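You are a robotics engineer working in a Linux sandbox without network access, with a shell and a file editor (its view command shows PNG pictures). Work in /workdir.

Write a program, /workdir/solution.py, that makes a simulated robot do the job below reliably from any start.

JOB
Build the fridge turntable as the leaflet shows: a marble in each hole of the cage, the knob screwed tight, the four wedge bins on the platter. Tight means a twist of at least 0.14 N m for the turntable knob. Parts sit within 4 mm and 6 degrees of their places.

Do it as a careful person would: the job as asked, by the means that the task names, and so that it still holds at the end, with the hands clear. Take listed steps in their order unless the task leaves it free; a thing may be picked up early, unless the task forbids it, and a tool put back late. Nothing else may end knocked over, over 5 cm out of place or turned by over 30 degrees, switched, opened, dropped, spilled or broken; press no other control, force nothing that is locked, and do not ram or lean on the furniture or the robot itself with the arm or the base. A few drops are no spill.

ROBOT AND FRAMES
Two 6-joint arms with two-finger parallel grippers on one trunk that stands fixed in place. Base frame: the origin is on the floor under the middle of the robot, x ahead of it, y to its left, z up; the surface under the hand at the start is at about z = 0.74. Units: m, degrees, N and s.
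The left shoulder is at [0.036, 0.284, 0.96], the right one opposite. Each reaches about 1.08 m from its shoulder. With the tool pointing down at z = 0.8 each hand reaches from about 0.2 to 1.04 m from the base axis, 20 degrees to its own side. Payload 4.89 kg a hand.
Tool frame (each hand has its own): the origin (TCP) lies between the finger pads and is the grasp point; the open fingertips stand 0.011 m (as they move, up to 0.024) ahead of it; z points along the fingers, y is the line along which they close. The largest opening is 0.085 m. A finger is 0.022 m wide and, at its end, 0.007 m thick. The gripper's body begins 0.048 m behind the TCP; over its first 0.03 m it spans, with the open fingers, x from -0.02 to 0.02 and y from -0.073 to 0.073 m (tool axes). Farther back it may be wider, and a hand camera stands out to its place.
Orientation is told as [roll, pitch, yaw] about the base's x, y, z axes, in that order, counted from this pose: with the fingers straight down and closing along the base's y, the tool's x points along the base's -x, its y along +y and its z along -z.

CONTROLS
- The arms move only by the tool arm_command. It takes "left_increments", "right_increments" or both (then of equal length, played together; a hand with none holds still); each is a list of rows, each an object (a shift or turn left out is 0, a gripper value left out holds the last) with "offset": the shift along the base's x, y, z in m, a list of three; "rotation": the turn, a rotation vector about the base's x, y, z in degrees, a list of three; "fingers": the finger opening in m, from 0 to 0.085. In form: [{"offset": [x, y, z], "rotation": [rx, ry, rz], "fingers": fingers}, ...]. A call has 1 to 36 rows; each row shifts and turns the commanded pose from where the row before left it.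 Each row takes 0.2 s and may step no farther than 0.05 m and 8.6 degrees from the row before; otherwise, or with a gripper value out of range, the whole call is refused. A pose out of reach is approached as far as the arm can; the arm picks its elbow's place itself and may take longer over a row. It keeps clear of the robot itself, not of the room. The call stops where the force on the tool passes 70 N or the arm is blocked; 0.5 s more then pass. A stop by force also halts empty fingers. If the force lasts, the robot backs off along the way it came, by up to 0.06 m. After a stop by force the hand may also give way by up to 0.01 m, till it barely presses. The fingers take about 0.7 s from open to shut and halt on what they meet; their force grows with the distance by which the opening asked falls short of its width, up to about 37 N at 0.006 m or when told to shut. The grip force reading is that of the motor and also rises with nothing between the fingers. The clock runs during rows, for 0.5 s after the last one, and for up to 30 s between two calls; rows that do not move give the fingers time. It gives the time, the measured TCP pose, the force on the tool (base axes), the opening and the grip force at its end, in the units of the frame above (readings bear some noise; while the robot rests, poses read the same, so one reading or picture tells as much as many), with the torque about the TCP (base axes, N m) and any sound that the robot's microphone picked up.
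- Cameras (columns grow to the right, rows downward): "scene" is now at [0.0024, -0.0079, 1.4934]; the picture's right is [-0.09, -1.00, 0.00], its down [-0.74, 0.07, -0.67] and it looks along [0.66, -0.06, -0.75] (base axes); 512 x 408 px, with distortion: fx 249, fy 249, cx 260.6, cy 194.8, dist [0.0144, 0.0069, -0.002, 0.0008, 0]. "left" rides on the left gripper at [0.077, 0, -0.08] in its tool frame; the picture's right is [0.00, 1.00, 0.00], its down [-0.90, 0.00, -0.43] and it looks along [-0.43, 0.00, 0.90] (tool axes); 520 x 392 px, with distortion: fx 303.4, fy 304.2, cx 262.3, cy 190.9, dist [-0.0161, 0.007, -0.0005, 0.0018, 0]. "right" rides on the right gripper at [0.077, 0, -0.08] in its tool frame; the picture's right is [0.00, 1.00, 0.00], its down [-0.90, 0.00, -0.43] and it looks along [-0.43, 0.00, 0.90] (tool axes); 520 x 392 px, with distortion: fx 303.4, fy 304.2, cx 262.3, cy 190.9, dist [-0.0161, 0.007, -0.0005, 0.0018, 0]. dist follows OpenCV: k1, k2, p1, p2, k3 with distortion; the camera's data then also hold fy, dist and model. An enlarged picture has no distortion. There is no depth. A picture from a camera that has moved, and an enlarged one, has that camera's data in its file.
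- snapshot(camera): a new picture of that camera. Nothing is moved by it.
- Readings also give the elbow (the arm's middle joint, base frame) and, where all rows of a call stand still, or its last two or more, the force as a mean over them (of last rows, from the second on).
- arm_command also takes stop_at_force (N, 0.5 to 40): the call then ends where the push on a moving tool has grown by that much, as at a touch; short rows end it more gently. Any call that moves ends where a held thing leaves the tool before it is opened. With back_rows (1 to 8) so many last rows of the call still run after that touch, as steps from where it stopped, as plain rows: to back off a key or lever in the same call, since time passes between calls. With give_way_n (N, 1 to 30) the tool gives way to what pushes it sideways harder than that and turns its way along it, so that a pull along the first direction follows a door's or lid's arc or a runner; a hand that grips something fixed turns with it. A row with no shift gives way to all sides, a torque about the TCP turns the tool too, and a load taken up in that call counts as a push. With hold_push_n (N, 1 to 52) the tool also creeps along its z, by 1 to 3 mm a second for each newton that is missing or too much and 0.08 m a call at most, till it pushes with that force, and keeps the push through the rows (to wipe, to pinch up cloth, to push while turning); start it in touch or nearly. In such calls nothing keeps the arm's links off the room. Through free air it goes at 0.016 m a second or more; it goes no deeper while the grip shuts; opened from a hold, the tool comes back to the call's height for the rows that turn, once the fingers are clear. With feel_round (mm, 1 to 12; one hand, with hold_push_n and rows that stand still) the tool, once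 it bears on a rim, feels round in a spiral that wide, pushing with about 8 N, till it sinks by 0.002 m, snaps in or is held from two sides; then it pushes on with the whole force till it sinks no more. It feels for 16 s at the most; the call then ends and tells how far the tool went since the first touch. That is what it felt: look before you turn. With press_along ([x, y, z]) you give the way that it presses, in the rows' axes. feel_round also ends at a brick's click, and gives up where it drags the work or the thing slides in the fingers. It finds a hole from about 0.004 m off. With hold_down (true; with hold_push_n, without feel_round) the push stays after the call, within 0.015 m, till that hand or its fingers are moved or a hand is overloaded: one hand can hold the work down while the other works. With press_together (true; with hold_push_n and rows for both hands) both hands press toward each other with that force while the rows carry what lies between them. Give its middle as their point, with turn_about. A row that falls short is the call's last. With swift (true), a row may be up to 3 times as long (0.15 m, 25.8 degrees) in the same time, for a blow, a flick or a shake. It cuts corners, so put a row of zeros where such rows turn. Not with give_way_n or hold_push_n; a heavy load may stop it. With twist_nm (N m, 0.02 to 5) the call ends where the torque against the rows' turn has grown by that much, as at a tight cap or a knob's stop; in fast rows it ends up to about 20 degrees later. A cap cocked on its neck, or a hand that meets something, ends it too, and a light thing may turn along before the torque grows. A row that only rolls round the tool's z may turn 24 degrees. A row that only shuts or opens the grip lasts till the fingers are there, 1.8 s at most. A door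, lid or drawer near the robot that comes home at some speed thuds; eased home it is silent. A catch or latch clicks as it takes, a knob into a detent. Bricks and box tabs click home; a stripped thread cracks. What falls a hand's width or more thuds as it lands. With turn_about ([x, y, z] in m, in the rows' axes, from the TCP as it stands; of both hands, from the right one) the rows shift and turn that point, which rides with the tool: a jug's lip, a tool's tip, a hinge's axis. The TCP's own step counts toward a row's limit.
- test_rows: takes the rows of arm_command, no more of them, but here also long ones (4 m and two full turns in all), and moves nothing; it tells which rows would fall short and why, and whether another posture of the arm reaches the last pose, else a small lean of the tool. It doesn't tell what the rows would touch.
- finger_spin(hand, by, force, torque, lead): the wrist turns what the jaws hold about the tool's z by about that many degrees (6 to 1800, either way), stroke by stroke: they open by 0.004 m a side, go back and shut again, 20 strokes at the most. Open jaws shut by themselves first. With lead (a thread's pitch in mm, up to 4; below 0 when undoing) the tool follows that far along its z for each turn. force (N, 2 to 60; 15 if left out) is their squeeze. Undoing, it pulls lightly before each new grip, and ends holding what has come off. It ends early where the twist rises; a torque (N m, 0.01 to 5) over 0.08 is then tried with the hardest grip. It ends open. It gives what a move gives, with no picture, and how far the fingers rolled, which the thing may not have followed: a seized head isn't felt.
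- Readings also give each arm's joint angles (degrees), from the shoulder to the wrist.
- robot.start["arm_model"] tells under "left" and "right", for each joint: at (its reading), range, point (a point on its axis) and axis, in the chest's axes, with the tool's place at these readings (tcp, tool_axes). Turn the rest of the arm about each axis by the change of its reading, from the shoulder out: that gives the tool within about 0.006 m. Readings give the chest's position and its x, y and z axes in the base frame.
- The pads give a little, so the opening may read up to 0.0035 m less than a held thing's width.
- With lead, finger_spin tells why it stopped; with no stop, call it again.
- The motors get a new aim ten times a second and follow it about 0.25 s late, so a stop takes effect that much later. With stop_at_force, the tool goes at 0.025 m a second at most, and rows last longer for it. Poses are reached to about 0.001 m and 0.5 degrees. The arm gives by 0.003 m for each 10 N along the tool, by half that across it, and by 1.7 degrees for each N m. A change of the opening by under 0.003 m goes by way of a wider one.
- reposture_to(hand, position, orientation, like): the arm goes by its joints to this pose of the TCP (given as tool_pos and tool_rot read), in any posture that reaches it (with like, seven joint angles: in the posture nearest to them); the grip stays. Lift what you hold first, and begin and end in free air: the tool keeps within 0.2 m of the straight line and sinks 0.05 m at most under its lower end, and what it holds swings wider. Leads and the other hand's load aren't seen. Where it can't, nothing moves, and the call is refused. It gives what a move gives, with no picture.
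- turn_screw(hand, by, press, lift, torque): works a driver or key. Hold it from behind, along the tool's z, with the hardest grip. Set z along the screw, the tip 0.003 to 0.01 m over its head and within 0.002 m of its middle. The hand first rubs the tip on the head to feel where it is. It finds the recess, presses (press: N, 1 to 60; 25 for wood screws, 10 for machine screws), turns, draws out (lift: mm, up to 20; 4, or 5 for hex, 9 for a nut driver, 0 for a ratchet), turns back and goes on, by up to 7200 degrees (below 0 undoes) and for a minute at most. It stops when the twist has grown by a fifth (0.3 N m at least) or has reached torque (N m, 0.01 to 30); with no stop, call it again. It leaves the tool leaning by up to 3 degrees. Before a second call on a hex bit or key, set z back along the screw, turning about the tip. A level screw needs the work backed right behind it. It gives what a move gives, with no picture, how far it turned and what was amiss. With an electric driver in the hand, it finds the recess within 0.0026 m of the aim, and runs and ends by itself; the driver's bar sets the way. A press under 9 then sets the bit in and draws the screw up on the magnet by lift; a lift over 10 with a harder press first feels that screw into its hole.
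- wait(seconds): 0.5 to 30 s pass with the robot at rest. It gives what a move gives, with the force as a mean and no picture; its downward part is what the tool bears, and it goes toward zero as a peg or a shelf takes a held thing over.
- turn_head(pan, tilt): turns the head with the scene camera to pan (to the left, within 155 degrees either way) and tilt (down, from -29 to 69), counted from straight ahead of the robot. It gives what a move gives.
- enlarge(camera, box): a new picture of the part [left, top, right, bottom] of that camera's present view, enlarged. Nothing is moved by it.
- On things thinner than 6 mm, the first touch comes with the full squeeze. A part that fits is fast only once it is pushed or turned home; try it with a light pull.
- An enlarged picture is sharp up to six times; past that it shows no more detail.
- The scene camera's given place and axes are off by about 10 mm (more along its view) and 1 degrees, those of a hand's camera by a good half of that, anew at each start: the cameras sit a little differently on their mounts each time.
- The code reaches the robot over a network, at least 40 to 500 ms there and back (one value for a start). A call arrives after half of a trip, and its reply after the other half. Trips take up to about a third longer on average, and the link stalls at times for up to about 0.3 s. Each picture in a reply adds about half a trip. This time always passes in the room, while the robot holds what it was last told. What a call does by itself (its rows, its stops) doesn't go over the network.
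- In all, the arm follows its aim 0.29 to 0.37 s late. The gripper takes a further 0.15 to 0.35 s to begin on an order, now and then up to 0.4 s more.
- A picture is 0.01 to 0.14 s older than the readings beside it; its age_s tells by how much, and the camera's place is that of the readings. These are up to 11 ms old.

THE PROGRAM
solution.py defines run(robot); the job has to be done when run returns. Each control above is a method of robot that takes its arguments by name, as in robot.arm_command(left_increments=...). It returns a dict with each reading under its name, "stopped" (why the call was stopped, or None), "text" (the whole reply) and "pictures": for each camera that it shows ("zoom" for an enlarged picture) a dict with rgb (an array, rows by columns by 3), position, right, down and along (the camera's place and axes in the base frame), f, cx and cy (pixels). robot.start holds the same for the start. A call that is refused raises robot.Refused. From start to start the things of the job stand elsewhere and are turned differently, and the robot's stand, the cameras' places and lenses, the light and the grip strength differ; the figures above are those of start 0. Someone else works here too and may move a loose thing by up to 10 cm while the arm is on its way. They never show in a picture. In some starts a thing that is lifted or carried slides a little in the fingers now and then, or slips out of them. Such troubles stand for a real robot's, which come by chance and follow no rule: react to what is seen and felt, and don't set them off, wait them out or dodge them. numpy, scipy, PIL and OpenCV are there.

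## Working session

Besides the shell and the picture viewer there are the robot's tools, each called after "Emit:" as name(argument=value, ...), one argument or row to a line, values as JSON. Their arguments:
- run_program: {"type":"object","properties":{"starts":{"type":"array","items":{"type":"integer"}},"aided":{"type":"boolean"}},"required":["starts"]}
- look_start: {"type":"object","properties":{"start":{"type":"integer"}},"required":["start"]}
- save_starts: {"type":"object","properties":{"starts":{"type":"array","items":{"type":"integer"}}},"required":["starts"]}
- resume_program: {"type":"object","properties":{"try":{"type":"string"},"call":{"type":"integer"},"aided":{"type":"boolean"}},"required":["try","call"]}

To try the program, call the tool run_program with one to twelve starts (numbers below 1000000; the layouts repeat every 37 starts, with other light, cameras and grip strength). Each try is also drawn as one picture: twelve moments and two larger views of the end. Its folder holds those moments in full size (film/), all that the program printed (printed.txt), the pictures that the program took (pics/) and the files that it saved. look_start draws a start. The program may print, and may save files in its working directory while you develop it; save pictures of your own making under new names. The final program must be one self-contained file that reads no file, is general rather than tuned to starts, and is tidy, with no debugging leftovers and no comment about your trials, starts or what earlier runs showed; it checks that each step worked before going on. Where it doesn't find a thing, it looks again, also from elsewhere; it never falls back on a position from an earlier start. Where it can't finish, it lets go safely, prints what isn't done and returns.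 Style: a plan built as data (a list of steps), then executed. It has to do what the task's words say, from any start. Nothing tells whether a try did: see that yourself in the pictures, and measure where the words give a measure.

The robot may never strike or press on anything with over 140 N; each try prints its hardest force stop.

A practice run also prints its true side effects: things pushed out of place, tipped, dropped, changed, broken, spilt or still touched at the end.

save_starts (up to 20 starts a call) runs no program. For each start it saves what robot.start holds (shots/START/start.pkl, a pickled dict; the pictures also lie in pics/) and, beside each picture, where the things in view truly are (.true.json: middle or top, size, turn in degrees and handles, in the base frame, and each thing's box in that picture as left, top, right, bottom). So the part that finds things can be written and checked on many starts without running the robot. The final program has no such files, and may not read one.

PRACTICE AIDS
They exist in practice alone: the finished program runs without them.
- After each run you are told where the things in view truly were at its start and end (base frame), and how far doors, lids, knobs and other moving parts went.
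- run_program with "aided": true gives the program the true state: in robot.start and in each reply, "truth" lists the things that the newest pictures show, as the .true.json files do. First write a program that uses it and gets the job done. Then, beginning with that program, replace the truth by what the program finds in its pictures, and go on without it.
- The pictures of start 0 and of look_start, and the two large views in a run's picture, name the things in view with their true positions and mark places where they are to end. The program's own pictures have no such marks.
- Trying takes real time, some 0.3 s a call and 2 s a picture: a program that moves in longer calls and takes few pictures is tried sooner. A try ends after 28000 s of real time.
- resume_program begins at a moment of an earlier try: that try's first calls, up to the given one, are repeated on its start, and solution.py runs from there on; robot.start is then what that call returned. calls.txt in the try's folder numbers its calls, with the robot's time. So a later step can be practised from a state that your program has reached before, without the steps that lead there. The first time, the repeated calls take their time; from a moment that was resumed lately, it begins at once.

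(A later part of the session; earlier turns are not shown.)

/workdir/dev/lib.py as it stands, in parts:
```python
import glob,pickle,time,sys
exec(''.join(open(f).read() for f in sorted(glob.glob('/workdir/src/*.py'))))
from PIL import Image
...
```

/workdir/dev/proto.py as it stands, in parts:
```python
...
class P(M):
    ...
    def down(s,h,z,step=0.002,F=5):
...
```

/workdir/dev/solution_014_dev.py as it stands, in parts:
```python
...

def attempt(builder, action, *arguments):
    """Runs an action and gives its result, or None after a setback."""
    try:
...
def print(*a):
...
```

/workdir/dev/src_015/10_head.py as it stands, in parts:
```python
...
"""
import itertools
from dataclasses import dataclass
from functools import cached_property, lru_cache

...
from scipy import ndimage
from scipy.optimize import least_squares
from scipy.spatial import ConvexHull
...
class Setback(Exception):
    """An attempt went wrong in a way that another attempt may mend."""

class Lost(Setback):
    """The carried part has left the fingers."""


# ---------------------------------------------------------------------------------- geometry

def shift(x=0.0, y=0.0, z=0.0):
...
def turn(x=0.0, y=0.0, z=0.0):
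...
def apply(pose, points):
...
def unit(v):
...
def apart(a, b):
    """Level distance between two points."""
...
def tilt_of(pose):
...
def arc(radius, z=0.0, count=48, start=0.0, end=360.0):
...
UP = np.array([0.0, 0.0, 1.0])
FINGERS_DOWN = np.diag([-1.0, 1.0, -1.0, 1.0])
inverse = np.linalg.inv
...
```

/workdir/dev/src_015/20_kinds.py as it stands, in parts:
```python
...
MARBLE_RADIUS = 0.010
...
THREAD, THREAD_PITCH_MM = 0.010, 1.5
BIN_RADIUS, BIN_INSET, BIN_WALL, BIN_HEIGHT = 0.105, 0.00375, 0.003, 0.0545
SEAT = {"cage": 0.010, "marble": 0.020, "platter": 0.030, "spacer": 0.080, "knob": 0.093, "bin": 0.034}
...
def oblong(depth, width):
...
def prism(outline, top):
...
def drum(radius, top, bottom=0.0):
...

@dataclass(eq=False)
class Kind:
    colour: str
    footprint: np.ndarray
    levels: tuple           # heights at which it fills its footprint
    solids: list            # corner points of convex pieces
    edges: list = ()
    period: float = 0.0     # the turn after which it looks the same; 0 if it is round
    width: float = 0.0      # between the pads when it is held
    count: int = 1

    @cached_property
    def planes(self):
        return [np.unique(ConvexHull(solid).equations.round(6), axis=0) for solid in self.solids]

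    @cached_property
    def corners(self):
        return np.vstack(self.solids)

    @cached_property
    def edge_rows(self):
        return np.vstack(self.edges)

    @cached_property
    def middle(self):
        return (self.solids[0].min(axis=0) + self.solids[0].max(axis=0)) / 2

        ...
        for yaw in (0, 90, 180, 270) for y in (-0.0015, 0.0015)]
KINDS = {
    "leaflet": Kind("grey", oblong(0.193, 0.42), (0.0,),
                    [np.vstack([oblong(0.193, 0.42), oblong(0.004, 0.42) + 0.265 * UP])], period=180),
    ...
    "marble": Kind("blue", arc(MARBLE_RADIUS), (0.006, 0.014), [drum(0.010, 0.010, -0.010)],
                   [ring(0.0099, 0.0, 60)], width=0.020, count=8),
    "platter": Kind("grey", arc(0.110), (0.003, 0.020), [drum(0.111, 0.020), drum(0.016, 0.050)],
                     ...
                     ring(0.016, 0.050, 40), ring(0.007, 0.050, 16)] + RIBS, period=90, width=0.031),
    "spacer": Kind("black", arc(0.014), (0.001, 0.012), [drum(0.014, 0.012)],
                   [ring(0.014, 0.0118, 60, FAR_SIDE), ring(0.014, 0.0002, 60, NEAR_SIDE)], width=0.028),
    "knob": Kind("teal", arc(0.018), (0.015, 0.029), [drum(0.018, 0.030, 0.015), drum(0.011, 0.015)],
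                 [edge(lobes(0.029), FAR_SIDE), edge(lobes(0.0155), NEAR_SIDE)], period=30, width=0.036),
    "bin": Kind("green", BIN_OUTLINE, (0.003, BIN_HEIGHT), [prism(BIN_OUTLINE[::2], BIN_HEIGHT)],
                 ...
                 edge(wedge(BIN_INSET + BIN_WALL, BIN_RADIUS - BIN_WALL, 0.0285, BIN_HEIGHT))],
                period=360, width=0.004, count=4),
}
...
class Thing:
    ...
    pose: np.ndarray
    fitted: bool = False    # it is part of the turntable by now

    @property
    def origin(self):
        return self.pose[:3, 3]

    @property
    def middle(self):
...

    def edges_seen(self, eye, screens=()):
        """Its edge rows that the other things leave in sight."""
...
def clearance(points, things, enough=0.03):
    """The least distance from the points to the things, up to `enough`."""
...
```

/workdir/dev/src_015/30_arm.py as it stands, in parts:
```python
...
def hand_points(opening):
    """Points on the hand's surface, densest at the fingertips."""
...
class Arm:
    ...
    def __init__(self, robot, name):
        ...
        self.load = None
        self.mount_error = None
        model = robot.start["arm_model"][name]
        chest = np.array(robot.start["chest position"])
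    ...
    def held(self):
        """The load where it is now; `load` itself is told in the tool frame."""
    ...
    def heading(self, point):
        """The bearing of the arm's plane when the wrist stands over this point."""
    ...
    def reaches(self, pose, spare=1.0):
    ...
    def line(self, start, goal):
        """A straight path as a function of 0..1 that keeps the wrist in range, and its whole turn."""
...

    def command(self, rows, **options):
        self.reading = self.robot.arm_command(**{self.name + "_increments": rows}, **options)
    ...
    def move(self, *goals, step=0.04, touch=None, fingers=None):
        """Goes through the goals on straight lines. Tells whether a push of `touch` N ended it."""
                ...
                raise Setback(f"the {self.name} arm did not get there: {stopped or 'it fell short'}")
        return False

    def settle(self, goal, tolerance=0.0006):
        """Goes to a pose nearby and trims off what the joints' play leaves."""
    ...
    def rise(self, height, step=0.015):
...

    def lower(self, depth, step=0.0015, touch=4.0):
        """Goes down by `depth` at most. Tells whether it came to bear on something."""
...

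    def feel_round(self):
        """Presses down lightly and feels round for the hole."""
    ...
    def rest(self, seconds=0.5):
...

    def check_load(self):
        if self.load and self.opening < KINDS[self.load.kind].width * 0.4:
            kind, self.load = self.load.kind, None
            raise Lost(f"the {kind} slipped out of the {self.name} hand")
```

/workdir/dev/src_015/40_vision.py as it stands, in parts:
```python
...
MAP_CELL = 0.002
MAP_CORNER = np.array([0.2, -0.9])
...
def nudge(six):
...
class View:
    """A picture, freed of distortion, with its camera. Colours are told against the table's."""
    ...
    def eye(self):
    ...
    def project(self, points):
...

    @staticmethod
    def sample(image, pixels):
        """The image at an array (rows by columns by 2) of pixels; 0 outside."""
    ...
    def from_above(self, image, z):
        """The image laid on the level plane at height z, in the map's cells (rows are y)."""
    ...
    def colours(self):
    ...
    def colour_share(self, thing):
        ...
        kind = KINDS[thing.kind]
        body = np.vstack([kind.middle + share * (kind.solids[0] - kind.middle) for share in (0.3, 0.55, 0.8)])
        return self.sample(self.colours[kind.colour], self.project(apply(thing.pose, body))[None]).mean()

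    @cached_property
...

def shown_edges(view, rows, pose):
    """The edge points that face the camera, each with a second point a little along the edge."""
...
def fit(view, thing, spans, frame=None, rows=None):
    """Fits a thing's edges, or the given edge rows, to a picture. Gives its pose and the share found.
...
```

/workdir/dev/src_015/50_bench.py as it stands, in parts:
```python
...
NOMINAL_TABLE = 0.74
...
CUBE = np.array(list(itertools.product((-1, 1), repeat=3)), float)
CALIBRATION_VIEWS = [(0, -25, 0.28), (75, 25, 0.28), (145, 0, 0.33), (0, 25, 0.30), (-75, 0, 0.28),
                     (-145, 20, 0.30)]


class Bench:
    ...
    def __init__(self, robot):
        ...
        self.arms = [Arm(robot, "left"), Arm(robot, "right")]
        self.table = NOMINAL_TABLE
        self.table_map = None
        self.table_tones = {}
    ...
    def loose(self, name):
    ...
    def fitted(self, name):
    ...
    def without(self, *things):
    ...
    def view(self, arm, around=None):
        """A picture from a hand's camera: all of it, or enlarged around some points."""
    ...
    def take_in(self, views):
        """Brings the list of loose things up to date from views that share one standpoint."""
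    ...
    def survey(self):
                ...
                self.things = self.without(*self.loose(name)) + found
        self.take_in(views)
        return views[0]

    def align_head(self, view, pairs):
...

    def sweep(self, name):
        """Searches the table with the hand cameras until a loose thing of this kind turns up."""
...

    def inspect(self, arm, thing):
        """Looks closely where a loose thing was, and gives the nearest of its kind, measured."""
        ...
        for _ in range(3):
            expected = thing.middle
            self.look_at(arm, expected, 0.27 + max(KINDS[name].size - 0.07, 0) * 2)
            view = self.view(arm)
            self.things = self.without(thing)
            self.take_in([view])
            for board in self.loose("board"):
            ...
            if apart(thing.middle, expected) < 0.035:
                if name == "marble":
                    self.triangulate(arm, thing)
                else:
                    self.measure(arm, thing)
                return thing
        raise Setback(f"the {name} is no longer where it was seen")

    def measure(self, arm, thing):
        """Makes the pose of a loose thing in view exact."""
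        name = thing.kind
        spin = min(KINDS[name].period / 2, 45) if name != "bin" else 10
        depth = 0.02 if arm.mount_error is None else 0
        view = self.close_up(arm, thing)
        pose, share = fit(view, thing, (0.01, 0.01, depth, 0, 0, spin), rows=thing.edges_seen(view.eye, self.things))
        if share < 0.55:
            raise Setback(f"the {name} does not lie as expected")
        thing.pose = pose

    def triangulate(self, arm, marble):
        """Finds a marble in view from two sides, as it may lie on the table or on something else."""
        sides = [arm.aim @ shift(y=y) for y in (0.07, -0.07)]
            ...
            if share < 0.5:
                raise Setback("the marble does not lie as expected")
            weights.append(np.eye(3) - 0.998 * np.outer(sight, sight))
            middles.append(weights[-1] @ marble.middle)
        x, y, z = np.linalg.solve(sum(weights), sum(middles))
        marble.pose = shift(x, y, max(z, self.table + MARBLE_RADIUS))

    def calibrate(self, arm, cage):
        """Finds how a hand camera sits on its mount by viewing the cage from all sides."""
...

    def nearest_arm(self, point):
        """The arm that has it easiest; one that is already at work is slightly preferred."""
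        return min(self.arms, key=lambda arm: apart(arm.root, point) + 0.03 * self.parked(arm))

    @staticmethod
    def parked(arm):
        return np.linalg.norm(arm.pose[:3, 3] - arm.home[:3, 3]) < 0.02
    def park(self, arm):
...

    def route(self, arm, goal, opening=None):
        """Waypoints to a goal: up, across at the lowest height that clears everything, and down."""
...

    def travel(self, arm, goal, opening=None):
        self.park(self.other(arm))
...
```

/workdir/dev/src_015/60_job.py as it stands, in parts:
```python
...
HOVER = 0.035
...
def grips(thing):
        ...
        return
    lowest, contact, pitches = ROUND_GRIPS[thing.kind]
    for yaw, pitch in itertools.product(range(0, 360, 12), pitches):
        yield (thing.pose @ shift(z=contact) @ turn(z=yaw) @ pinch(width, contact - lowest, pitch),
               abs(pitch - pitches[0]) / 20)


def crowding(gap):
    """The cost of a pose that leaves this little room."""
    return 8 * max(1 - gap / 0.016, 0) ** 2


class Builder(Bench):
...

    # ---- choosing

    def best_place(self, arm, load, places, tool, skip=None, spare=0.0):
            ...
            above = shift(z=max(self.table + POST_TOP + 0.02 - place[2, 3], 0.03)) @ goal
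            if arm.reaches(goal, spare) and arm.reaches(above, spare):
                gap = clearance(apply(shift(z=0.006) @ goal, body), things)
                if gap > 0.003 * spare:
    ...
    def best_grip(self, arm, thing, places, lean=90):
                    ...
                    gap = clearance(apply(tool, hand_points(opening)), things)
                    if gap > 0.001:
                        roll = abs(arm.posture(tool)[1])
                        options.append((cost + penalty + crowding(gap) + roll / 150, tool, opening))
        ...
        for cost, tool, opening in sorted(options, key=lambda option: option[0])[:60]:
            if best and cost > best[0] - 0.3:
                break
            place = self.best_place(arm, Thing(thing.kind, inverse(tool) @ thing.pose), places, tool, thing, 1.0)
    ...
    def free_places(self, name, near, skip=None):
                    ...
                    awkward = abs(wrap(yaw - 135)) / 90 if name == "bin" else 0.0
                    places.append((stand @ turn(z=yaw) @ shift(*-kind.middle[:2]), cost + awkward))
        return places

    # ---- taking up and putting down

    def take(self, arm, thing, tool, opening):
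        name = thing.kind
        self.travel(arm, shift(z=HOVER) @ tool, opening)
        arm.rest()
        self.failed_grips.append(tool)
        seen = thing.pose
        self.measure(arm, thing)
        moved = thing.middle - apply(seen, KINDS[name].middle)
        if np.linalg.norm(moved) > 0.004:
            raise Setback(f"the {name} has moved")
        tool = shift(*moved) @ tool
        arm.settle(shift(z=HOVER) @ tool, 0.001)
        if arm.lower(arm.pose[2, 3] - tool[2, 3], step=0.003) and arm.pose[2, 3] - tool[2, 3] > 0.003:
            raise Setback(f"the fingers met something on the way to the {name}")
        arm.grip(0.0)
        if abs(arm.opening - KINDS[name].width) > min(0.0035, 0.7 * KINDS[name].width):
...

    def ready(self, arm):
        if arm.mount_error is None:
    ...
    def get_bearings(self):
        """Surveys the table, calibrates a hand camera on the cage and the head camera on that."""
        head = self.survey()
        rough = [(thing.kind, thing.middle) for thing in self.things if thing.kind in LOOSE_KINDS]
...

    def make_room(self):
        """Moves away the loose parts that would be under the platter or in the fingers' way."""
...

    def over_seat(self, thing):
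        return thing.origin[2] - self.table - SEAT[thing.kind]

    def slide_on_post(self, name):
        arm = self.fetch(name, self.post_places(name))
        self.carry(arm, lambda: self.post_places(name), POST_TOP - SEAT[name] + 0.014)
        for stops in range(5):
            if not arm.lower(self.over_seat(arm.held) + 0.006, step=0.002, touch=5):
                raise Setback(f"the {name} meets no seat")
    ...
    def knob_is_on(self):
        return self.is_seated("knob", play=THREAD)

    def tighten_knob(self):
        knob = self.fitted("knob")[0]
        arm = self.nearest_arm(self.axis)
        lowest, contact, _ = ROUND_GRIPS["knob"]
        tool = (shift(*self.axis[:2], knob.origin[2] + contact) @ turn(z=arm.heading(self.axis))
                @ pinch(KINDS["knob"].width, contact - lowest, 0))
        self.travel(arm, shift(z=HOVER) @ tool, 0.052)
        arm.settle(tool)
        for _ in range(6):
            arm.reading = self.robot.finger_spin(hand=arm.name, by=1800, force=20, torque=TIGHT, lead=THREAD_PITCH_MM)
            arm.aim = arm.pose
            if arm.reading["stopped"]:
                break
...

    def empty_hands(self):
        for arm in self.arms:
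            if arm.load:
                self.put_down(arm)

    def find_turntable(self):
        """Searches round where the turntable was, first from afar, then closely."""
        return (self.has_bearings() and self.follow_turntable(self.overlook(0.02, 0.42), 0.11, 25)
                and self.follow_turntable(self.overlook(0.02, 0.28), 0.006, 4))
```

View /workdir/view/a.png

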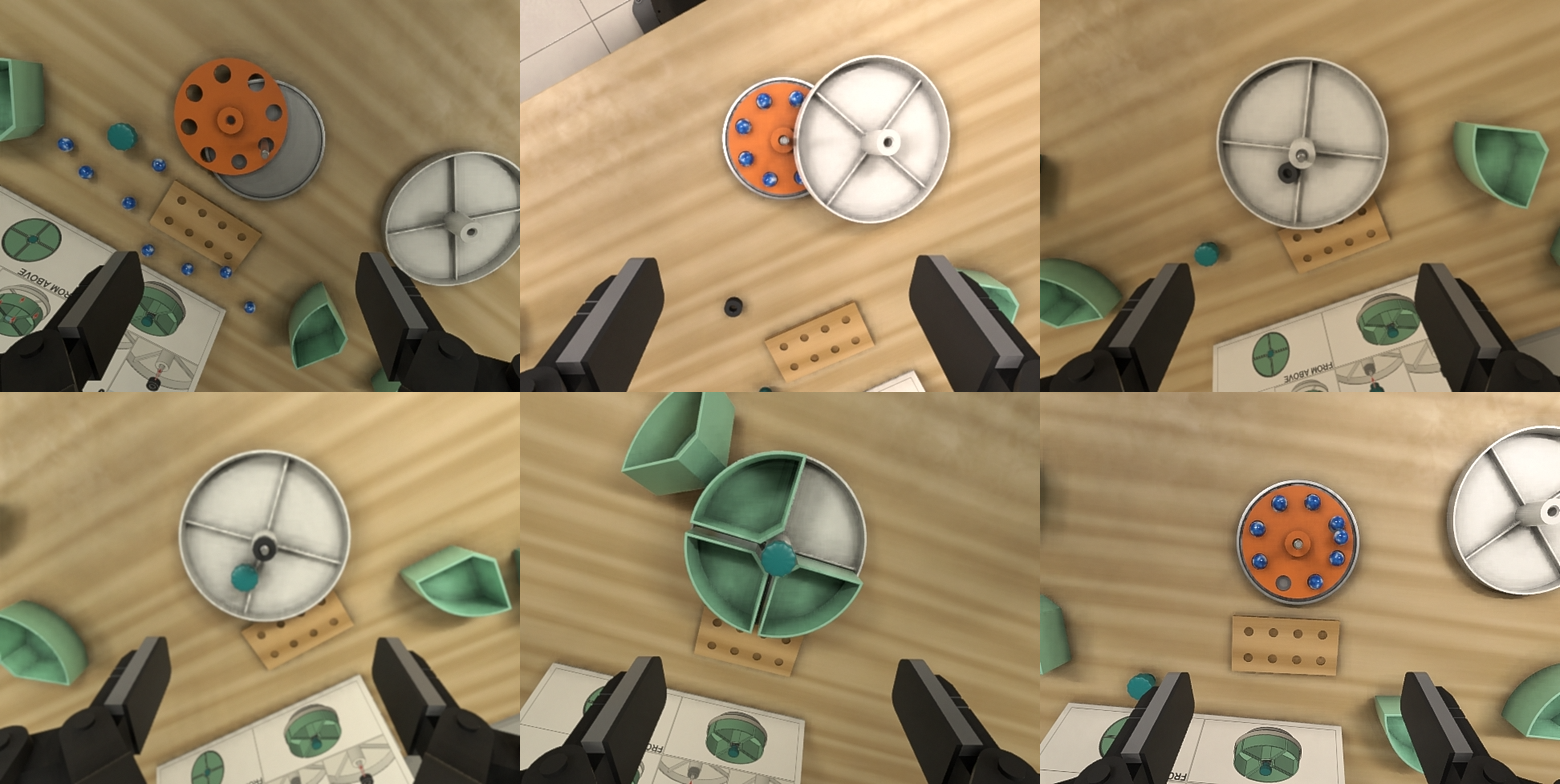

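```bash
cd /workdir && cat > /tmp/e1.py <<'E'
exec(open('/workdir/dev/sub.py').read())
K,A,V,B,J,P=['/workdir/src/'+n for n in('20_kinds.py','30_arm.py','40_vision.py','50_bench.py','60_job.py','90_plan.py')]

# ---- kinds
sub(K,'''    @cached_property
    def edge_rows(self):''','''    @cached_property
    def bulk(self):
        """Points all through its main piece."""
        return np.vstack([self.middle + share * (self.solids[0] - self.middle) for share in (0.3, 0.55, 0.8)])

    @cached_property
    def edge_rows(self):''')
sub(K,'''KINDS = {
''','''PLATTER_WALLS = [prism(np.vstack([arc(0.107, 0, 1, a, a + 15), arc(0.112, 0, 1, a, a + 15)]), 0.020)
                 for a in range(0, 360, 15)] + [prism(oblong(0.214, 0.003), 0.012), prism(oblong(0.003, 0.214), 0.012)]
KINDS = {
''')
sub(K,'''    "spacer": Kind(''','''    "hollow platter": Kind("grey", arc(0.110), (), [drum(0.111, 0.003), drum(0.016, 0.050)] + PLATTER_WALLS),
    "spacer": Kind(''')
sub(K,'''    fitted: bool = False    # it is part of the turntable by now
''','''    fitted: bool = False    # it is part of the turntable by now
    fallen: bool = False    # it does not stand upright on the table
''')
sub(K,'''    def edges_seen(self, eye''','''    @property
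    def body(self):
        return apply(self.pose, np.vstack([KINDS[self.kind].corners, KINDS[self.kind].bulk]))

    def edges_seen(self, eye''')

# ---- arm
sub(A,'''    def command(self, rows''','''    def stations(self, start, goal):
        """Poses close together along a straight path."""
        at, angle = self.line(start, goal)
        count = int(max(np.linalg.norm((goal - start)[:3, 3]) / 0.012, angle / 8)) + 2
        return map(at, np.linspace(0, 1, count))

    def command(self, rows''')

# ---- vision
sub(V,'''        body = np.vstack([kind.middle + share * (kind.solids[0] - kind.middle) for share in (0.3, 0.55, 0.8)])
        return self.sample(self.colours[kind.colour], self.project(apply(thing.pose, body))[None]).mean()
''','''        return self.sample(self.colours[kind.colour], self.project(apply(thing.pose, kind.bulk))[None]).mean()

    def silhouette(self, things, margin=0.0):
        """The pixels that these things cover."""
        mask = np.zeros_like(self.clear)
        for thing in things:
            for solid in KINDS[thing.kind].solids:
                pixels = self.project(apply(thing.pose, solid + margin * unit(solid - solid.mean(axis=0))))
                cv2.fillConvexPoly(mask, cv2.convexHull((8 * pixels).round().astype(np.int32)), 1, shift=3)
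        return mask

    def traces(self, name, known):
        """1 where a kind's colour shows and no known thing accounts for it, below 0 where it does not show."""
        colour = KINDS[name].colour
        alike = [thing for thing in known if KINDS[thing.kind].colour == colour or thing.kind == "leaflet"]
        return np.where(self.colours[colour], 1.0 - self.silhouette(alike, 0.003),
                        0.6 * self.silhouette(known) - 1).astype(np.float32) * self.clear
''')
sub(V,'''def shown_edges(view''','''def patches(views, name, known, floor, within):
    """The middles of the patches of a kind's colour that the known things do not account for."""
    kind = KINDS[name]
    height = floor + np.ptp(kind.solids[0][:, 2])
    laid = np.max([view.from_above(view.traces(name, known), height) for view in views], axis=0)
    solid = ndimage.binary_opening((laid > 0.5) & within, iterations=int(kind.size / 0.02) + 1)
    _, _, stats, middles = cv2.connectedComponentsWithStats(solid.astype(np.uint8))
    shares = stats[:, cv2.CC_STAT_AREA] * MAP_CELL ** 2 / ConvexHull(kind.footprint[:, :2]).volume
    return [np.r_[MAP_CORNER + MAP_CELL * middle, height] for middle in middles[(shares > 0.2) & (shares < 5)]]


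def fit_silhouette(views, name, known, point):
    """The pose of a part that lies anyhow near a point, and the share of it that the views bear out."""
    kind = KINDS[name]
    traces = [view.traces(name, known) for view in views]

    def masks(pose):
        return [view.silhouette([Thing(name, pose @ shift(*-kind.middle))]) for view in views]

    def score(pose):
        return sum(cv2.mean(trace, mask)[0] * cv2.countNonZero(mask) for trace, mask in zip(traces, masks(pose)))

    def climb(pose, stride, effort):
        def moved(six):
            return pose @ nudge(six * np.repeat((kind.size, 90), 3))

        options = {"initial_simplex": stride * np.eye(7, 6, -1), "maxfev": effort, "xatol": 0.002, "fatol": 5}
        return moved(minimize(lambda six: -score(moved(six)), np.zeros(6), method="Nelder-Mead", options=options).x)

    grid = point + (kind.size + 0.05) * np.mgrid[-1:1:41j, -1:1:41j, -0.3:1:27j].reshape(3, 41, -1).T
    votes = sum(view.sample(trace, view.project(grid)) for view, trace in zip(views, traces))
    middle = shift(*grid[votes > votes.max() - 0.5].mean(axis=0))
    poses = [middle @ turn(*vector) for vector in Rotation.create_group("I").as_rotvec(True)]
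    for stride, effort, kept in ((0.3, 60, 12), (0.2, 200, 4), (0.1, 300, 2), (0.05, 300, 1)):
        poses = [climb(pose, stride, effort) for pose in poses if tilt_of(pose) <= kind.tips_to]
        poses = sorted(poses, key=lambda pose: (tilt_of(pose) > kind.tips_to, -score(pose)))[:kept] or [middle]
    share = np.mean([cv2.mean(trace.clip(0), mask)[0] for trace, mask in zip(traces, masks(poses[0]))])
    return poses[0] @ shift(*-kind.middle), share


def shown_edges(view''')
sub('/workdir/src/10_head.py','import least_squares','import least_squares, minimize')
sub(K,'''    count: int = 1
''','''    count: int = 1
    tips_to: float = 90.0   # the steepest tilt in which it is looked for after a fall
''')
sub(K,'period=30, width=0.036)','period=30, width=0.036,\n                 tips_to=180)')
sub(K,'width=0.004, count=4)','width=0.004, count=4, tips_to=100)')
E
python3 /tmp/e1.py && cat > dev/syn.py <<'E'
exec(open('/workdir/dev/lib.py').read())
rng=np.random.default_rng(0)
def mkview(point,yaw,obl,size,thing):
    R=(turn(z=yaw)@turn(y=obl)@FINGERS_DOWN)[:3,:3]; pos=point-0.3*R[:,2]
    f=392*0.3/(2*(size+0.05)*1.4)
    v=View(dict(f=f,cx=260,cy=196,rgb=np.zeros((392,520,3)),position=pos,right=R[:,0],down=R[:,1],along=R[:,2]))
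    v.__dict__['colours']={KINDS[thing.kind].colour:v.silhouette([thing])>0}; return v
for name in ('cage','platter','spacer','knob','bin','marble'):
    k=KINDS[name]
    for i in range(5):
        tilt=rng.uniform(0,{'cage':30,'platter':30,'knob':180}.get(name,90))
        pose=shift(.7,0,.78+rng.uniform(0,.03))@turn(z=rng.uniform(0,360))@turn(x=tilt)@turn(z=rng.uniform(0,360))@shift(*-k.middle)
        t=Thing(name,pose); point=np.array([.71,.005,.76])
        views=[mkview(point,y,o,k.size,t) for y,o in((0,0),(0,40),(100,40),(-100,40))]
        t0=time.time(); p,s=fit_silhouette(views,name,[],point)
        print(name,'tilt %.0f'%tilt,'err',(Thing(name,p).middle-t.middle)*1000,'axis %.1f rot %.1f share %.2f t %.1f'%(tilt_of(inverse(pose)@p),np.degrees(Rotation.from_matrix((inverse(pose)@p)[:3,:3]).magnitude()),s,time.time()-t0))
E
python3 dev/syn.py
```

```text
cage tilt 19 err [0.01 0.   0.01] axis 0.0 rot 54.0 share 1.00 t 7.2
cage tilt 24 err [-0.  0. -0.] axis 0.0 rot 0.0 share 1.00 t 6.4
cage tilt 16 err [-0. -0. -0.] axis 0.0 rot 54.0 share 1.00 t 4.8
cage tilt 26 err [-0.    0.01 -0.  ] axis 0.0 rot 0.0 share 1.00 t 4.6
cage tilt 26 err [-0.    0.   -0.01] axis 0.0 rot 162.0 share 1.00 t 5.5
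platter tilt 1 err [0. 0. 0.] axis 0.0 rot 162.0 share 1.00 t 5.8
platter tilt 18 err [-0.   -0.    0.01] axis 0.0 rot 126.0 share 1.00 t 6.5
platter tilt 21 err [-0.01  0.01 -0.  ] axis 0.0 rot 72.0 share 1.00 t 6.9
platter tilt 4 err [-0.    0.01 -0.  ] axis 0.0 rot 162.0 share 1.00 t 9.2
platter tilt 15 err [ 0. -0. -0.] axis 0.0 rot 54.0 share 1.00 t 7.8
spacer tilt 51 err [0.   0.01 0.01] axis 0.1 rot 162.0 share 1.00 t 4.5
spacer tilt 35 err [ 0.  0. -0.] axis 0.0 rot 144.0 share 1.00 t 4.2
spacer tilt 8 err [ 0.   -0.01 -0.  ] axis 0.1 rot 18.0 share 1.00 t 4.9
spacer tilt 79 err [0.   0.   0.01] axis 0.1 rot 107.9 share 1.00 t 4.8
spacer tilt 41 err [-0.    0.01  0.01] axis 0.0 rot 126.0 share 1.00 t 4.8
knob tilt 73 err [-0.   -0.   -0.01] axis 0.0 rot 54.0 share 1.00 t 6.0
knob tilt 54 err [ 0. -0. -0.] axis 0.0 rot 72.0 share 1.00 t 6.0
knob tilt 66 err [-0.  0. -0.] axis 0.0 rot 126.0 share 1.00 t 5.2
knob tilt 79 err [ 0. -0.  0.] axis 0.0 rot 72.0 share 1.00 t 5.1
knob tilt 112 err [ 0.01 -0.   -0.  ] axis 0.0 rot 0.0 share 1.00 t 5.5
bin tilt 68 err [ 0. -0. -0.] axis 0.0 rot 0.0 share 1.00 t 4.8
bin tilt 37 err [-0.  0. -0.] axis 0.0 rot 0.0 share 1.00 t 5.1
bin tilt 10 err [-0.    0.01  0.01] axis 0.0 rot 0.0 share 1.00 t 4.9
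bin tilt 1 err [ 0. -0.  0.] axis 0.0 rot 0.0 share 1.00 t 5.8
bin tilt 13 err [ 0.    0.   -0.01] axis 0.0 rot 0.0 share 1.00 t 4.8
marble tilt 43 err [-0. -0.  0.] axis 0.0 rot 180.0 share 1.00 t 3.5
marble tilt 24 err [-0.   -0.01 -0.  ] axis 0.0 rot 36.0 share 1.00 t 4.6
marble tilt 4 err [ 0.   -0.   -0.01] axis 0.0 rot 0.0 share 1.00 t 3.8
marble tilt 65 err [-0.01 -0.    0.01] axis 0.0 rot 143.9 share 1.00 t 3.0
marble tilt 84 err [ 0. -0. -0.] axis 0.1 rot 18.1 share 1.00 t 2.9
```

```bash
cd /workdir && cat > /tmp/e2.py <<'E'
exec(open('/workdir/dev/sub.py').read())
H,K,A,V,B,J,P=['/workdir/src/'+n for n in('10_head.py','20_kinds.py','30_arm.py','40_vision.py','50_bench.py','60_job.py','90_plan.py')]
sub(H,'''class Lost(Setback):
    """The carried part has left the fingers."""


''','')
sub(K,'width=0.004, count=4, tips_to=100)','width=0.004, count=4)')
sub(K,'width=0.020, count=8)','width=0.020, count=8, tips_to=0)')
sub(K,'''RIBS = ''','''BIN_FLIP = shift(z=BIN_HEIGHT) @ turn(z=90) @ turn(x=180)
RIBS = ''')
sub(V,'np.repeat((kind.size, 90), 3)','np.repeat((kind.size, min(kind.tips_to, 90)), 3)')
sub(V,'''    for stride, effort, kept in ((0.3, 60, 12), (0.2, 200, 4), (0.1, 300, 2), (0.05, 300, 1)):
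        poses = [climb(pose, stride, effort) for pose in poses if tilt_of(pose) <= kind.tips_to]
        poses = sorted(poses, key=lambda pose: (tilt_of(pose) > kind.tips_to, -score(pose)))[:kept] or [middle]
''','''    poses = [pose for pose in poses if tilt_of(pose) <= kind.tips_to]
    for stride, effort, kept in ((0.3, 60, 12), (0.2, 200, 4), (0.1, 300, 2), (0.05, 300, 1)):
        poses = sorted((climb(pose, stride, effort) for pose in poses),
                       key=lambda pose: (tilt_of(pose) > kind.tips_to + 10, -score(pose)))[:kept]
''')

# ---- arm
sub(A,'''        self.mount_error = None
''','''        self.focus = None       # where the part was that it last went for or held
        self.mount_error = None
''')
between(A,'    def lower(self','    def feel_round','''    def lower(self, depth, step=0.0015, touch=4.0, up=UP):
        """Goes down by `depth` at most. Tells whether it came to bear on something."""
        return self.move(shift(*-depth * up) @ self.aim, step=step, touch=touch)

''')
between(A,'    def check_load(self',None,'''    def check_load(self):
        if not self.load:
            return
        name, self.focus = self.load.kind, self.held.middle
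        if self.opening < KINDS[name].width * 0.4:
            self.load = None
            self.rise(0.07)
            raise Setback(f"the {name} slipped out of the {self.name} hand")


''')

# ---- bench
sub(B,'''                     (-145, 20, 0.30)]
''','''                     (-145, 20, 0.30)]
SIDE_VIEWS = [(-100, -25), (0, -25), (100, -25)]
''')
sub(B,'''        self.table = NOMINAL_TABLE
''','''        self.busy = self.arms[0]
        self.table = NOMINAL_TABLE
''')
sub(B,'''        self.take_in(views)
        return views[0]
''','''        self.take_in(views)
        return views
''')
sub(J,'head = self.survey()','head = self.survey()[0]')
between(B,'    def sweep(self','    def inspect(self','''    def searches(self):
        """Looks at the table again and again, with the head and then the hands; gives each look's views."""
        yield self.survey()
        for x, y in itertools.product((0.9, 0.68, 0.45), (-0.45, -0.15, 0.15, 0.45)):
            point = np.array([x, y, self.table])
            arm = self.nearest_arm(point)
            with suppress(Setback):
                self.look_at(arm, point, 0.36)
                views = [self.view(arm)]
                self.take_in(views)
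                yield views

    def find(self, name):
        """The loose things of a kind; searches anew where none is known."""
        if not self.loose(name) and not any(self.loose(name) for _ in self.searches()):
            raise Setback(f"no loose {name} is to be seen")
        return self.loose(name)

    def find_fallen(self, name):
        """A part that has fallen awkwardly, if there is one; looks first where one was last."""
        focus = self.busy.focus
        thing = self.locate(name, focus)
        searches = self.searches()
        while not thing and len(self.loose(name) + self.fitted(name)) < KINDS[name].count:
            views = next(searches, None)
            if not views:
                break
            points = patches(views, name, self.things, self.table, self.table_map)
            for point in sorted(points, key=lambda point: apart(point, focus))[:2]:
                thing = thing or self.locate(name, point)
        return thing

    def locate(self, name, point):
        """Looks from several sides for a part near a point that does not stand on the table as it should."""
        kind, arm = KINDS[name], self.nearest_arm(point)
        self.look_at(arm, np.r_[point[:2], self.table + 0.03], 0.36, pitch=16)
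        view = self.view(arm)
        self.take_in([view])
        standing = [thing for thing in self.loose(name) if apart(thing.middle, point) > 0.2 or self.measure(arm, thing)]
        self.things = self.without(*self.loose(name)) + standing
        known = self.things if kind.count > 1 else self.without(*standing)
        points = [other for other in patches([view], name, known, self.table, self.table_map)
                  if apart(other, point) < 0.14]
        if not points:
            return None
        point = min(points, key=lambda other: apart(other, point))
        around = point + (kind.size + 0.025) * CUBE * (1, 1, 0.5)
        views = [self.view(arm, around)]
        for yaw, pitch in SIDE_VIEWS:
            self.look_at(arm, point, 0.28 + kind.size, yaw, pitch)
            views.append(self.view(arm, np.vstack([around, around + 0.06 * UP])))
        pose, share = fit_silhouette(views, name, known, point)
        if name == "bin" and tilt_of(pose) > 75:
            pose = max(pose, pose @ BIN_FLIP, key=lambda pose: sum(
                fit(view, Thing(name, pose), (0.002, 0.002, 0.002, 2, 2, 2))[1] for view in views))
        thing = Thing(name, pose, fallen=True)
        if share < 0.4 or tilt_of(pose) < 15 and any(np.linalg.norm(thing.middle - other.middle) < 0.003
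                                                     for other in standing):
            return None
        self.things = known + [thing]
        return thing

''')
sub(H,'import itertools\n','import itertools\nfrom contextlib import suppress\n')
sub(B,'''            expected = thing.middle
''','''            expected = thing.middle
            self.busy, arm.focus = arm, expected
''')
sub(B,'''                if name == "marble":
                    self.triangulate(arm, thing)
                else:
                    self.measure(arm, thing)
                return thing
''','''                if not (self.triangulate if name == "marble" else self.measure)(arm, thing):
                    raise Setback(f"the {name} does not lie as expected")
                return thing
''')
sub(B,'''"""Makes the pose of a loose thing in view exact."""''','''"""Makes the pose of a loose thing in view exact. Tells whether it is there."""''')
sub(B,'''        if share < 0.55:
            raise Setback(f"the {name} does not lie as expected")
        thing.pose = pose
''','''        if share > 0.55:
            thing.pose = pose
        return share > 0.55
''')
sub(B,'''        depth = 0.02 if arm.mount_error is None else 0
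''','''        depth = 0.02 if arm.mount_error is None else 0.0005 if name == "bin" else 0
''')
sub(B,'''"""Finds a marble in view from two sides, as it may lie on the table or on something else."""''','''"""Measures a marble from two sides, as it may lie on something. Tells whether it is there."""''')
sub(B,'''                raise Setback("the marble does not lie as expected")
''','''                return False
''')
sub(B,'''        marble.pose = shift(x, y, max(z, self.table + MARBLE_RADIUS))
''','''        marble.pose = shift(x, y, max(z, self.table + MARBLE_RADIUS))
        return True
''')
between(B,'    def nearest_arm(self','    @staticmethod','''    def nearest_arm(self, point):
        """The arm that has it easiest; one that is at work, and one whose camera is calibrated, is preferred."""
        return min(self.arms, key=lambda arm: apart(arm.root, point) + 0.03 * self.parked(arm)
                   + 0.2 * (arm.mount_error is None))

''')
between(B,'    def route(self','    def travel(self','''    def leg(self, arm, start, goal, body):
        """The two poses, raised till the straight line between them clears everything; None if none does."""
        for height in np.arange(0.036 if arm.load else BIN_HEIGHT + 0.012, 0.32, 0.012):
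            ends = [shift(z=max(self.table + height - apply(pose, body)[:, 2].min(), 0)) @ pose
                    for pose in (start, goal)]
            if all(clearance(apply(pose, body), self.things) > 0.011 for pose in arm.stations(*ends)):
                return ends
        return None

    def risk(self, arm, way):
        """What a slip on this way could cost: more with the height, and most over other things."""
        total = 0.0
        for start, goal in zip([arm.aim] + way, way):
            for pose in arm.stations(start, goal):
                load = apply(pose, arm.load.body)
                cluttered = clearance(load * (1, 1, 0) + (self.table + 0.005) * UP, self.things) < 0.008
                total += (load[:, 2].min() - self.table + 0.02) * (1 + 4 * cluttered)
        return total

    def route(self, arm, goal, opening=None):
        """Waypoints to a goal: up, across and down. A load goes low and over bare table as far as it can."""
        body = hand_points(max(arm.opening, opening or 0.0))
        courses = [[arm.aim, goal]]
        if arm.load:
            body = np.vstack([body, arm.load.body])
            at, sideways = arm.line(arm.aim, goal)[0], unit(np.cross((goal - arm.aim)[:3, 3], UP))
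            for share, offset in itertools.product((0.3, 0.5, 0.7, 0.85), (0, -0.06, 0.06, -0.12, 0.12)):
                via = shift(*offset * sideways) @ at(share)
                via[2, 3] = min(arm.aim[2, 3], goal[2, 3])
                if arm.reaches(via, 2.0):
                    courses.append([arm.aim, via, goal])
        ways = []
        for course in courses:
            legs = [self.leg(arm, start, end, body) for start, end in zip(course, course[1:])]
            if all(legs):
                ways.append([*itertools.chain(*legs), goal])
        if not ways:
            raise Setback(f"the {arm.name} arm has no clear way")
        return min(ways, key=lambda way: self.risk(arm, way)) if arm.load else ways[0]

''')

# ---- job
sub(J,'''    lowest, contact, pitches = ROUND_GRIPS[thing.kind]
    for yaw, pitch in itertools.product(range(0, 360, 12), pitches):
        yield (thing.pose @ shift(z=contact) @ turn(z=yaw) @ pinch(width, contact - lowest, pitch),
               abs(pitch - pitches[0]) / 20)
''','''    lowest, contact, pitches = ROUND_GRIPS[thing.kind]
    sites = [(shift(z=contact), 0.0)]
    if thing.fallen and thing.kind == "spacer":
        sites += [(shift(z=contact + 0.005), 2.0), (shift(z=contact - 0.002) @ turn(x=180), 0.0)]
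    if thing.fallen and thing.kind == "knob":
        sites += [(shift(z=contact - 0.005) @ turn(x=180), 0.0)]
    for (site, cost), yaw, pitch in itertools.product(sites, range(0, 360, 12), pitches):
        yield (thing.pose @ site @ turn(z=yaw) @ pinch(width, contact - lowest, pitch),
               cost + abs(pitch - pitches[0]) / 20)
''')
sub(J,'''            if arm.reaches(goal, spare) and arm.reaches(above, spare):
''','''            if arm.reaches(goal, spare) and arm.reaches(above, spare) and self.over_table(goal, body) > -0.006:
''')
sub(J,'''    # ---- choosing
''','''    def over_seat(self, thing):
        return thing.origin[2] - self.table - SEAT[thing.kind]

    def over_table(self, tool, body):
        return apply(tool, body)[:, 2].min() - self.table

    # ---- choosing
''')
sub(J,'''    def over_seat(self, thing):
        return thing.origin[2] - self.table - SEAT[thing.kind]

    def slide_on_post''','''    def slide_on_post''')
sub(J,'''        things = self.without(thing)
        neighbours =''','''        things = [Thing("hollow platter", other.pose) if thing.fallen and other.kind == "platter" else other
                  for other in self.without(thing)]
        neighbours =''')
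sub(J,'''                    if gap > 0.001:
''','''                    if gap > 0.001 and self.over_table(tool, hand_points(opening)) > 0:
''')
sub(J,'''[:60]:
            if best and''','''[:None if thing.fallen else 60]:
            if best and''')
sub(J,'''                    places.append((stand @ turn(z=yaw) @ shift(*-kind.middle[:2]), cost + awkward))
''','''                    places.append((stand @ turn(z=yaw) @ shift(*-kind.middle[:2]), cost + awkward))
                if name == "knob":  # one that is upside down is first laid on its side
                    places.append((stand @ shift(z=kind.width / 2) @ turn(z=yaw) @ turn(x=90), cost + 20))
''')
between(J,'    def take(self','        arm.grip(0.0)','''    def take(self, arm, thing, tool, opening):
        name = thing.kind
        up = -tool[:3, 2] if thing.fallen else UP
        self.travel(arm, shift(*HOVER * up) @ tool, opening)
        self.failed_grips.append(tool)
        if not thing.fallen:
            arm.rest()
            seen = thing.middle
            if not self.measure(arm, thing) or apart(thing.middle, seen) > 0.004:
                raise Setback(f"the {name} is no longer where it was seen")
            tool = shift(*thing.middle - seen) @ tool
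        arm.settle(shift(*HOVER * up) @ tool, 0.001)
        if arm.lower((arm.pose - tool)[:3, 3] @ up, step=0.003, up=up) and (arm.pose - tool)[:3, 3] @ up > 0.003:
            raise Setback(f"the fingers met something on the way to the {name}")
''')
sub(J,'''    def ready(self, arm):''','''    def rescue(self, name):
        """Sets a part that has fallen awkwardly upright on the table."""
        for _ in range(3):
            thing = self.find_fallen(name)
            if not thing or self.looks_seated(thing):
                return
            places = self.free_places(name, thing.middle, thing)
            self.busy = self.nearest_arm(thing.middle)
            if not self.best_grip(self.busy, thing, places):
                self.busy = self.other(self.busy)
            self.busy.focus = thing.middle
            self.move_aside(self.busy, thing)
            self.find_turntable()

    def looks_seated(self, thing):
        play, tilt = (THREAD, 15) if thing.kind == "knob" else (0.0, 4)
        return (apart(thing.origin, self.axis) < 0.005 and self.over_seat(thing) < 0.003 + play
                and tilt_of(thing.pose) < tilt)

    def ready(self, arm):''')
sub(J,'''    def make_room(self):''','''    def ready_both(self):
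        for arm in self.arms:
            self.ready(arm)

    def are_ready(self):
        return all(arm.mount_error is not None for arm in self.arms)

    def make_room(self):''')
sub(J,'''        return self.is_seated("knob", play=THREAD)
''','''        self.things = self.without(*self.fitted("knob"))
        return self.is_seated("knob", play=THREAD)
''')
between(J,'    def tighten_knob(self','        for _ in range(6)','''    def tighten_knob(self):
        knob = self.fitted("knob")[0]
        arm = self.nearest_arm(self.axis)
        lowest, contact, _ = ROUND_GRIPS["knob"]
        grip = (shift(z=knob.origin[2] + contact) @ turn(z=arm.heading(self.axis))
                @ pinch(KINDS["knob"].width, contact - lowest, 0))
        self.travel(arm, shift(*self.axis[:2], HOVER) @ grip, 0.052)
        arm.rest()
        if not self.follow_turntable(arm, 0.004, 4):
            raise Setback("the turntable is no longer where it was seen")
        arm.settle(shift(*self.axis[:2]) @ grip)
''')
between(J,'    def empty_hands(self',None,'''    def empty_hands(self):
        for arm in self.arms:
            if arm.load:
                self.put_down(arm)

    def withdraw(self, arm):
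        """Parks an arm; what it still holds is first set down where it is."""
        if arm.load:
            arm.lower(self.over_table(arm.pose, arm.load.body) + 0.005, step=0.004)
            self.let_go(arm)
        self.park(arm)

    def find_turntable(self):
        """Searches round where the turntable was, first from afar, then closely."""
        return (self.has_bearings() and self.follow_turntable(self.overlook(0.02, 0.42), 0.11, 25)
                and self.follow_turntable(self.overlook(0.02, 0.28), 0.006, 4))


''')
between(P,'@dataclass','def attempt','''@dataclass
class Step:
    title: str
    do: callable
    is_done: callable
    arguments: tuple = ()
    part: str = None        # what it carries
    jolts: bool = False     # if it fails, it may undo the step before


PLAN = [
    Step("find the parts", Builder.get_bearings, Builder.has_bearings),
    Step("cage on the post", Builder.slide_on_post, Builder.is_seated, ("cage",), "cage"),
    Step("calibrate the second hand camera", Builder.ready_both, Builder.are_ready),
    *(Step(f"marble {n} in the cage", Builder.set_marble, Builder.has_marbles, (n,), "marble") for n in range(1, 9)),
    Step("room for the platter", Builder.make_room, Builder.has_room),
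    Step("platter on the marbles", Builder.slide_on_post, Builder.is_seated, ("platter",), "platter"),
    Step("spacer on the post", Builder.slide_on_post, Builder.is_seated, ("spacer",), "spacer"),
    Step("knob on the thread", Builder.start_knob, Builder.knob_is_on, (), "knob"),
    Step("knob screwed tight", Builder.tighten_knob, Builder.knob_is_tight),
    *(Step(f"bin {n} on the platter", Builder.set_bin, Builder.has_bins, (n,), "bin") for n in range(1, 5)),
]
ATTEMPTS = 5


''')
E
python3 /tmp/e2.py && cat > src/90_plan.py <<'E'
# ---------------------------------------------------------------------------------- the plan

@dataclass
class Step:
    title: str
    do: callable
    is_done: callable
    arguments: tuple = ()
    part: str = None            # what it carries
    rests_on: "Step" = None     # an earlier step that a failed attempt may undo


MARBLE_STEPS = [Step(f"marble {n} in the cage", Builder.set_marble, Builder.has_marbles, (n,), "marble")
                for n in range(1, 9)]
KNOB_STEP = Step("knob on the thread", Builder.start_knob, Builder.knob_is_on, (), "knob")
PLAN = [
    Step("parts found", Builder.get_bearings, Builder.has_bearings),
    Step("cage on the post", Builder.slide_on_post, Builder.is_seated, ("cage",), "cage"),
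    Step("both hand cameras calibrated", Builder.ready_both, Builder.are_ready),
    *MARBLE_STEPS,
    Step("room for the platter", Builder.make_room, Builder.has_room),
    Step("platter on the marbles", Builder.slide_on_post, Builder.is_seated, ("platter",), "platter", MARBLE_STEPS[-1]),
    Step("spacer on the post", Builder.slide_on_post, Builder.is_seated, ("spacer",), "spacer"),
    KNOB_STEP,
    Step("knob screwed tight", Builder.tighten_knob, Builder.knob_is_tight, rests_on=KNOB_STEP),
    *(Step(f"bin {n} on the platter", Builder.set_bin, Builder.has_bins, (n,), "bin") for n in range(1, 5)),
]
ATTEMPTS = 5


def attempt(builder, action, *arguments):
    """Runs an action and gives its result, or None after a setback."""
    try:
        return action(builder, *arguments)
    except (Setback, builder.robot.Refused) as setback:
        print(f"  setback: {setback}")
        return None


def holds(builder, step):
    return attempt(builder, step.is_done, *step.arguments)


def carry_out(builder, step):
    for builder.setbacks in range(ATTEMPTS):
        attempt(builder, step.do, *step.arguments)
        attempt(builder, Builder.empty_hands)
        if holds(builder, step) or attempt(builder, Builder.find_turntable) and holds(builder, step):
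            return True
        if step.part:
            attempt(builder, Builder.rescue, step.part)
        attempt(builder, Builder.survey)
        if step.rests_on and not holds(builder, step.rests_on) and not carry_out(builder, step.rests_on):
            break
    return False


def run(robot):
    builder = Builder(robot)
    for index, step in enumerate(PLAN):
        if not carry_out(builder, step):
            print("Not done:", "; ".join(rest.title for rest in PLAN[index:]))
            break
        print("done:", step.title)
    for arm in builder.arms:
        attempt(builder, Builder.withdraw, arm)
E
./build.sh && cat dev/t8.py dev/t5.py | head -70
```

```text
1711 solution.py
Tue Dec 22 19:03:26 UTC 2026
exec(open('/workdir/dev/lib.py').read())
class R: start=pickle.load(open('/workdir/shots/8/start.pkl','rb'))
b=Builder(R); F=load_fits('013_start8')
f=[f for f in F[:61] if f['name'] is None][-1]
b.things=[Thing(k,p) for k,p in f['things']]+[Thing('base',shift(0.65,0.011,0.74),True),Thing('cage',shift(0.65,0.011,0.75),True)]
m=min(b.loose('marble'),key=lambda t:apart(t.middle,(0.77,-0.187))); m.pose=F[61]['pose']
t=time.time(); g=b.best_grip(b.arms[1],m,b.free_holes()); print(g,time.time()-t)
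b.close_up=lambda *a:view_of(F[61]); b.arms[1].mount_error=0; b.measure(b.arms[1],m); print(m.middle*1000)
R.enlarge=lambda **k:print(k) or {'pictures':{'zoom':0}}
w=View(R.start['pictures']['left'])
for d in (0.05,0.12,0.27,0.4): b.enlarged('left',w,apply(w.pose,CUBE*0.01+(0,0,d)))
# offline smoke test of the new checks on saved pictures
exec(open('/workdir/dev/lib.py').read())
F=load_fits('011_start2')
class A: load=None
b=Builder.__new__(Builder); b.table=0.74; b.setbacks=0
P=F[145]['pose']
b.things=[Thing('base',shift(*P[:2,3],0.74),True),Thing('cage',shift(*P[:2,3],0.75),True),Thing('platter',P,True),Thing('spacer',shift(*P[:2,3],0.82),True),Thing('knob',shift(*P[:2,3],0.833),True)]
b.overlook=lambda *a:A
b.close_up=lambda *a:view_of(F[145])
t=time.time(); print(b.has_bins(3),len(b.fitted('bin')),time.time()-t,len(b.free_quarters()))
b.close_up=lambda *a:view_of(F[153]); A.load=1; A.held=Thing('bin',F[153]['pose'])
t=time.time(); print(b.axis*1000,b.follow_turntable(A,0.004,4),b.axis*1000,time.time()-t)
A.load=None; b.close_up=lambda *a:view_of(F[145])
for p in b.things: p.pose=shift(0.06,-0.05)@p.pose
t=time.time(); print(b.find_turntable(),b.axis*1000,time.time()-t)
for name,k,play in (('knob',119,0.01),('knob',121,0),('spacer',114,0),('spacer',107,0),('platter',101,0),('cage',95,0)):
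    b.close_up=lambda *a:view_of(F[k]); print(name,F[k]['name'],b.is_seated(name,play),len(b.fitted('marble')))
```

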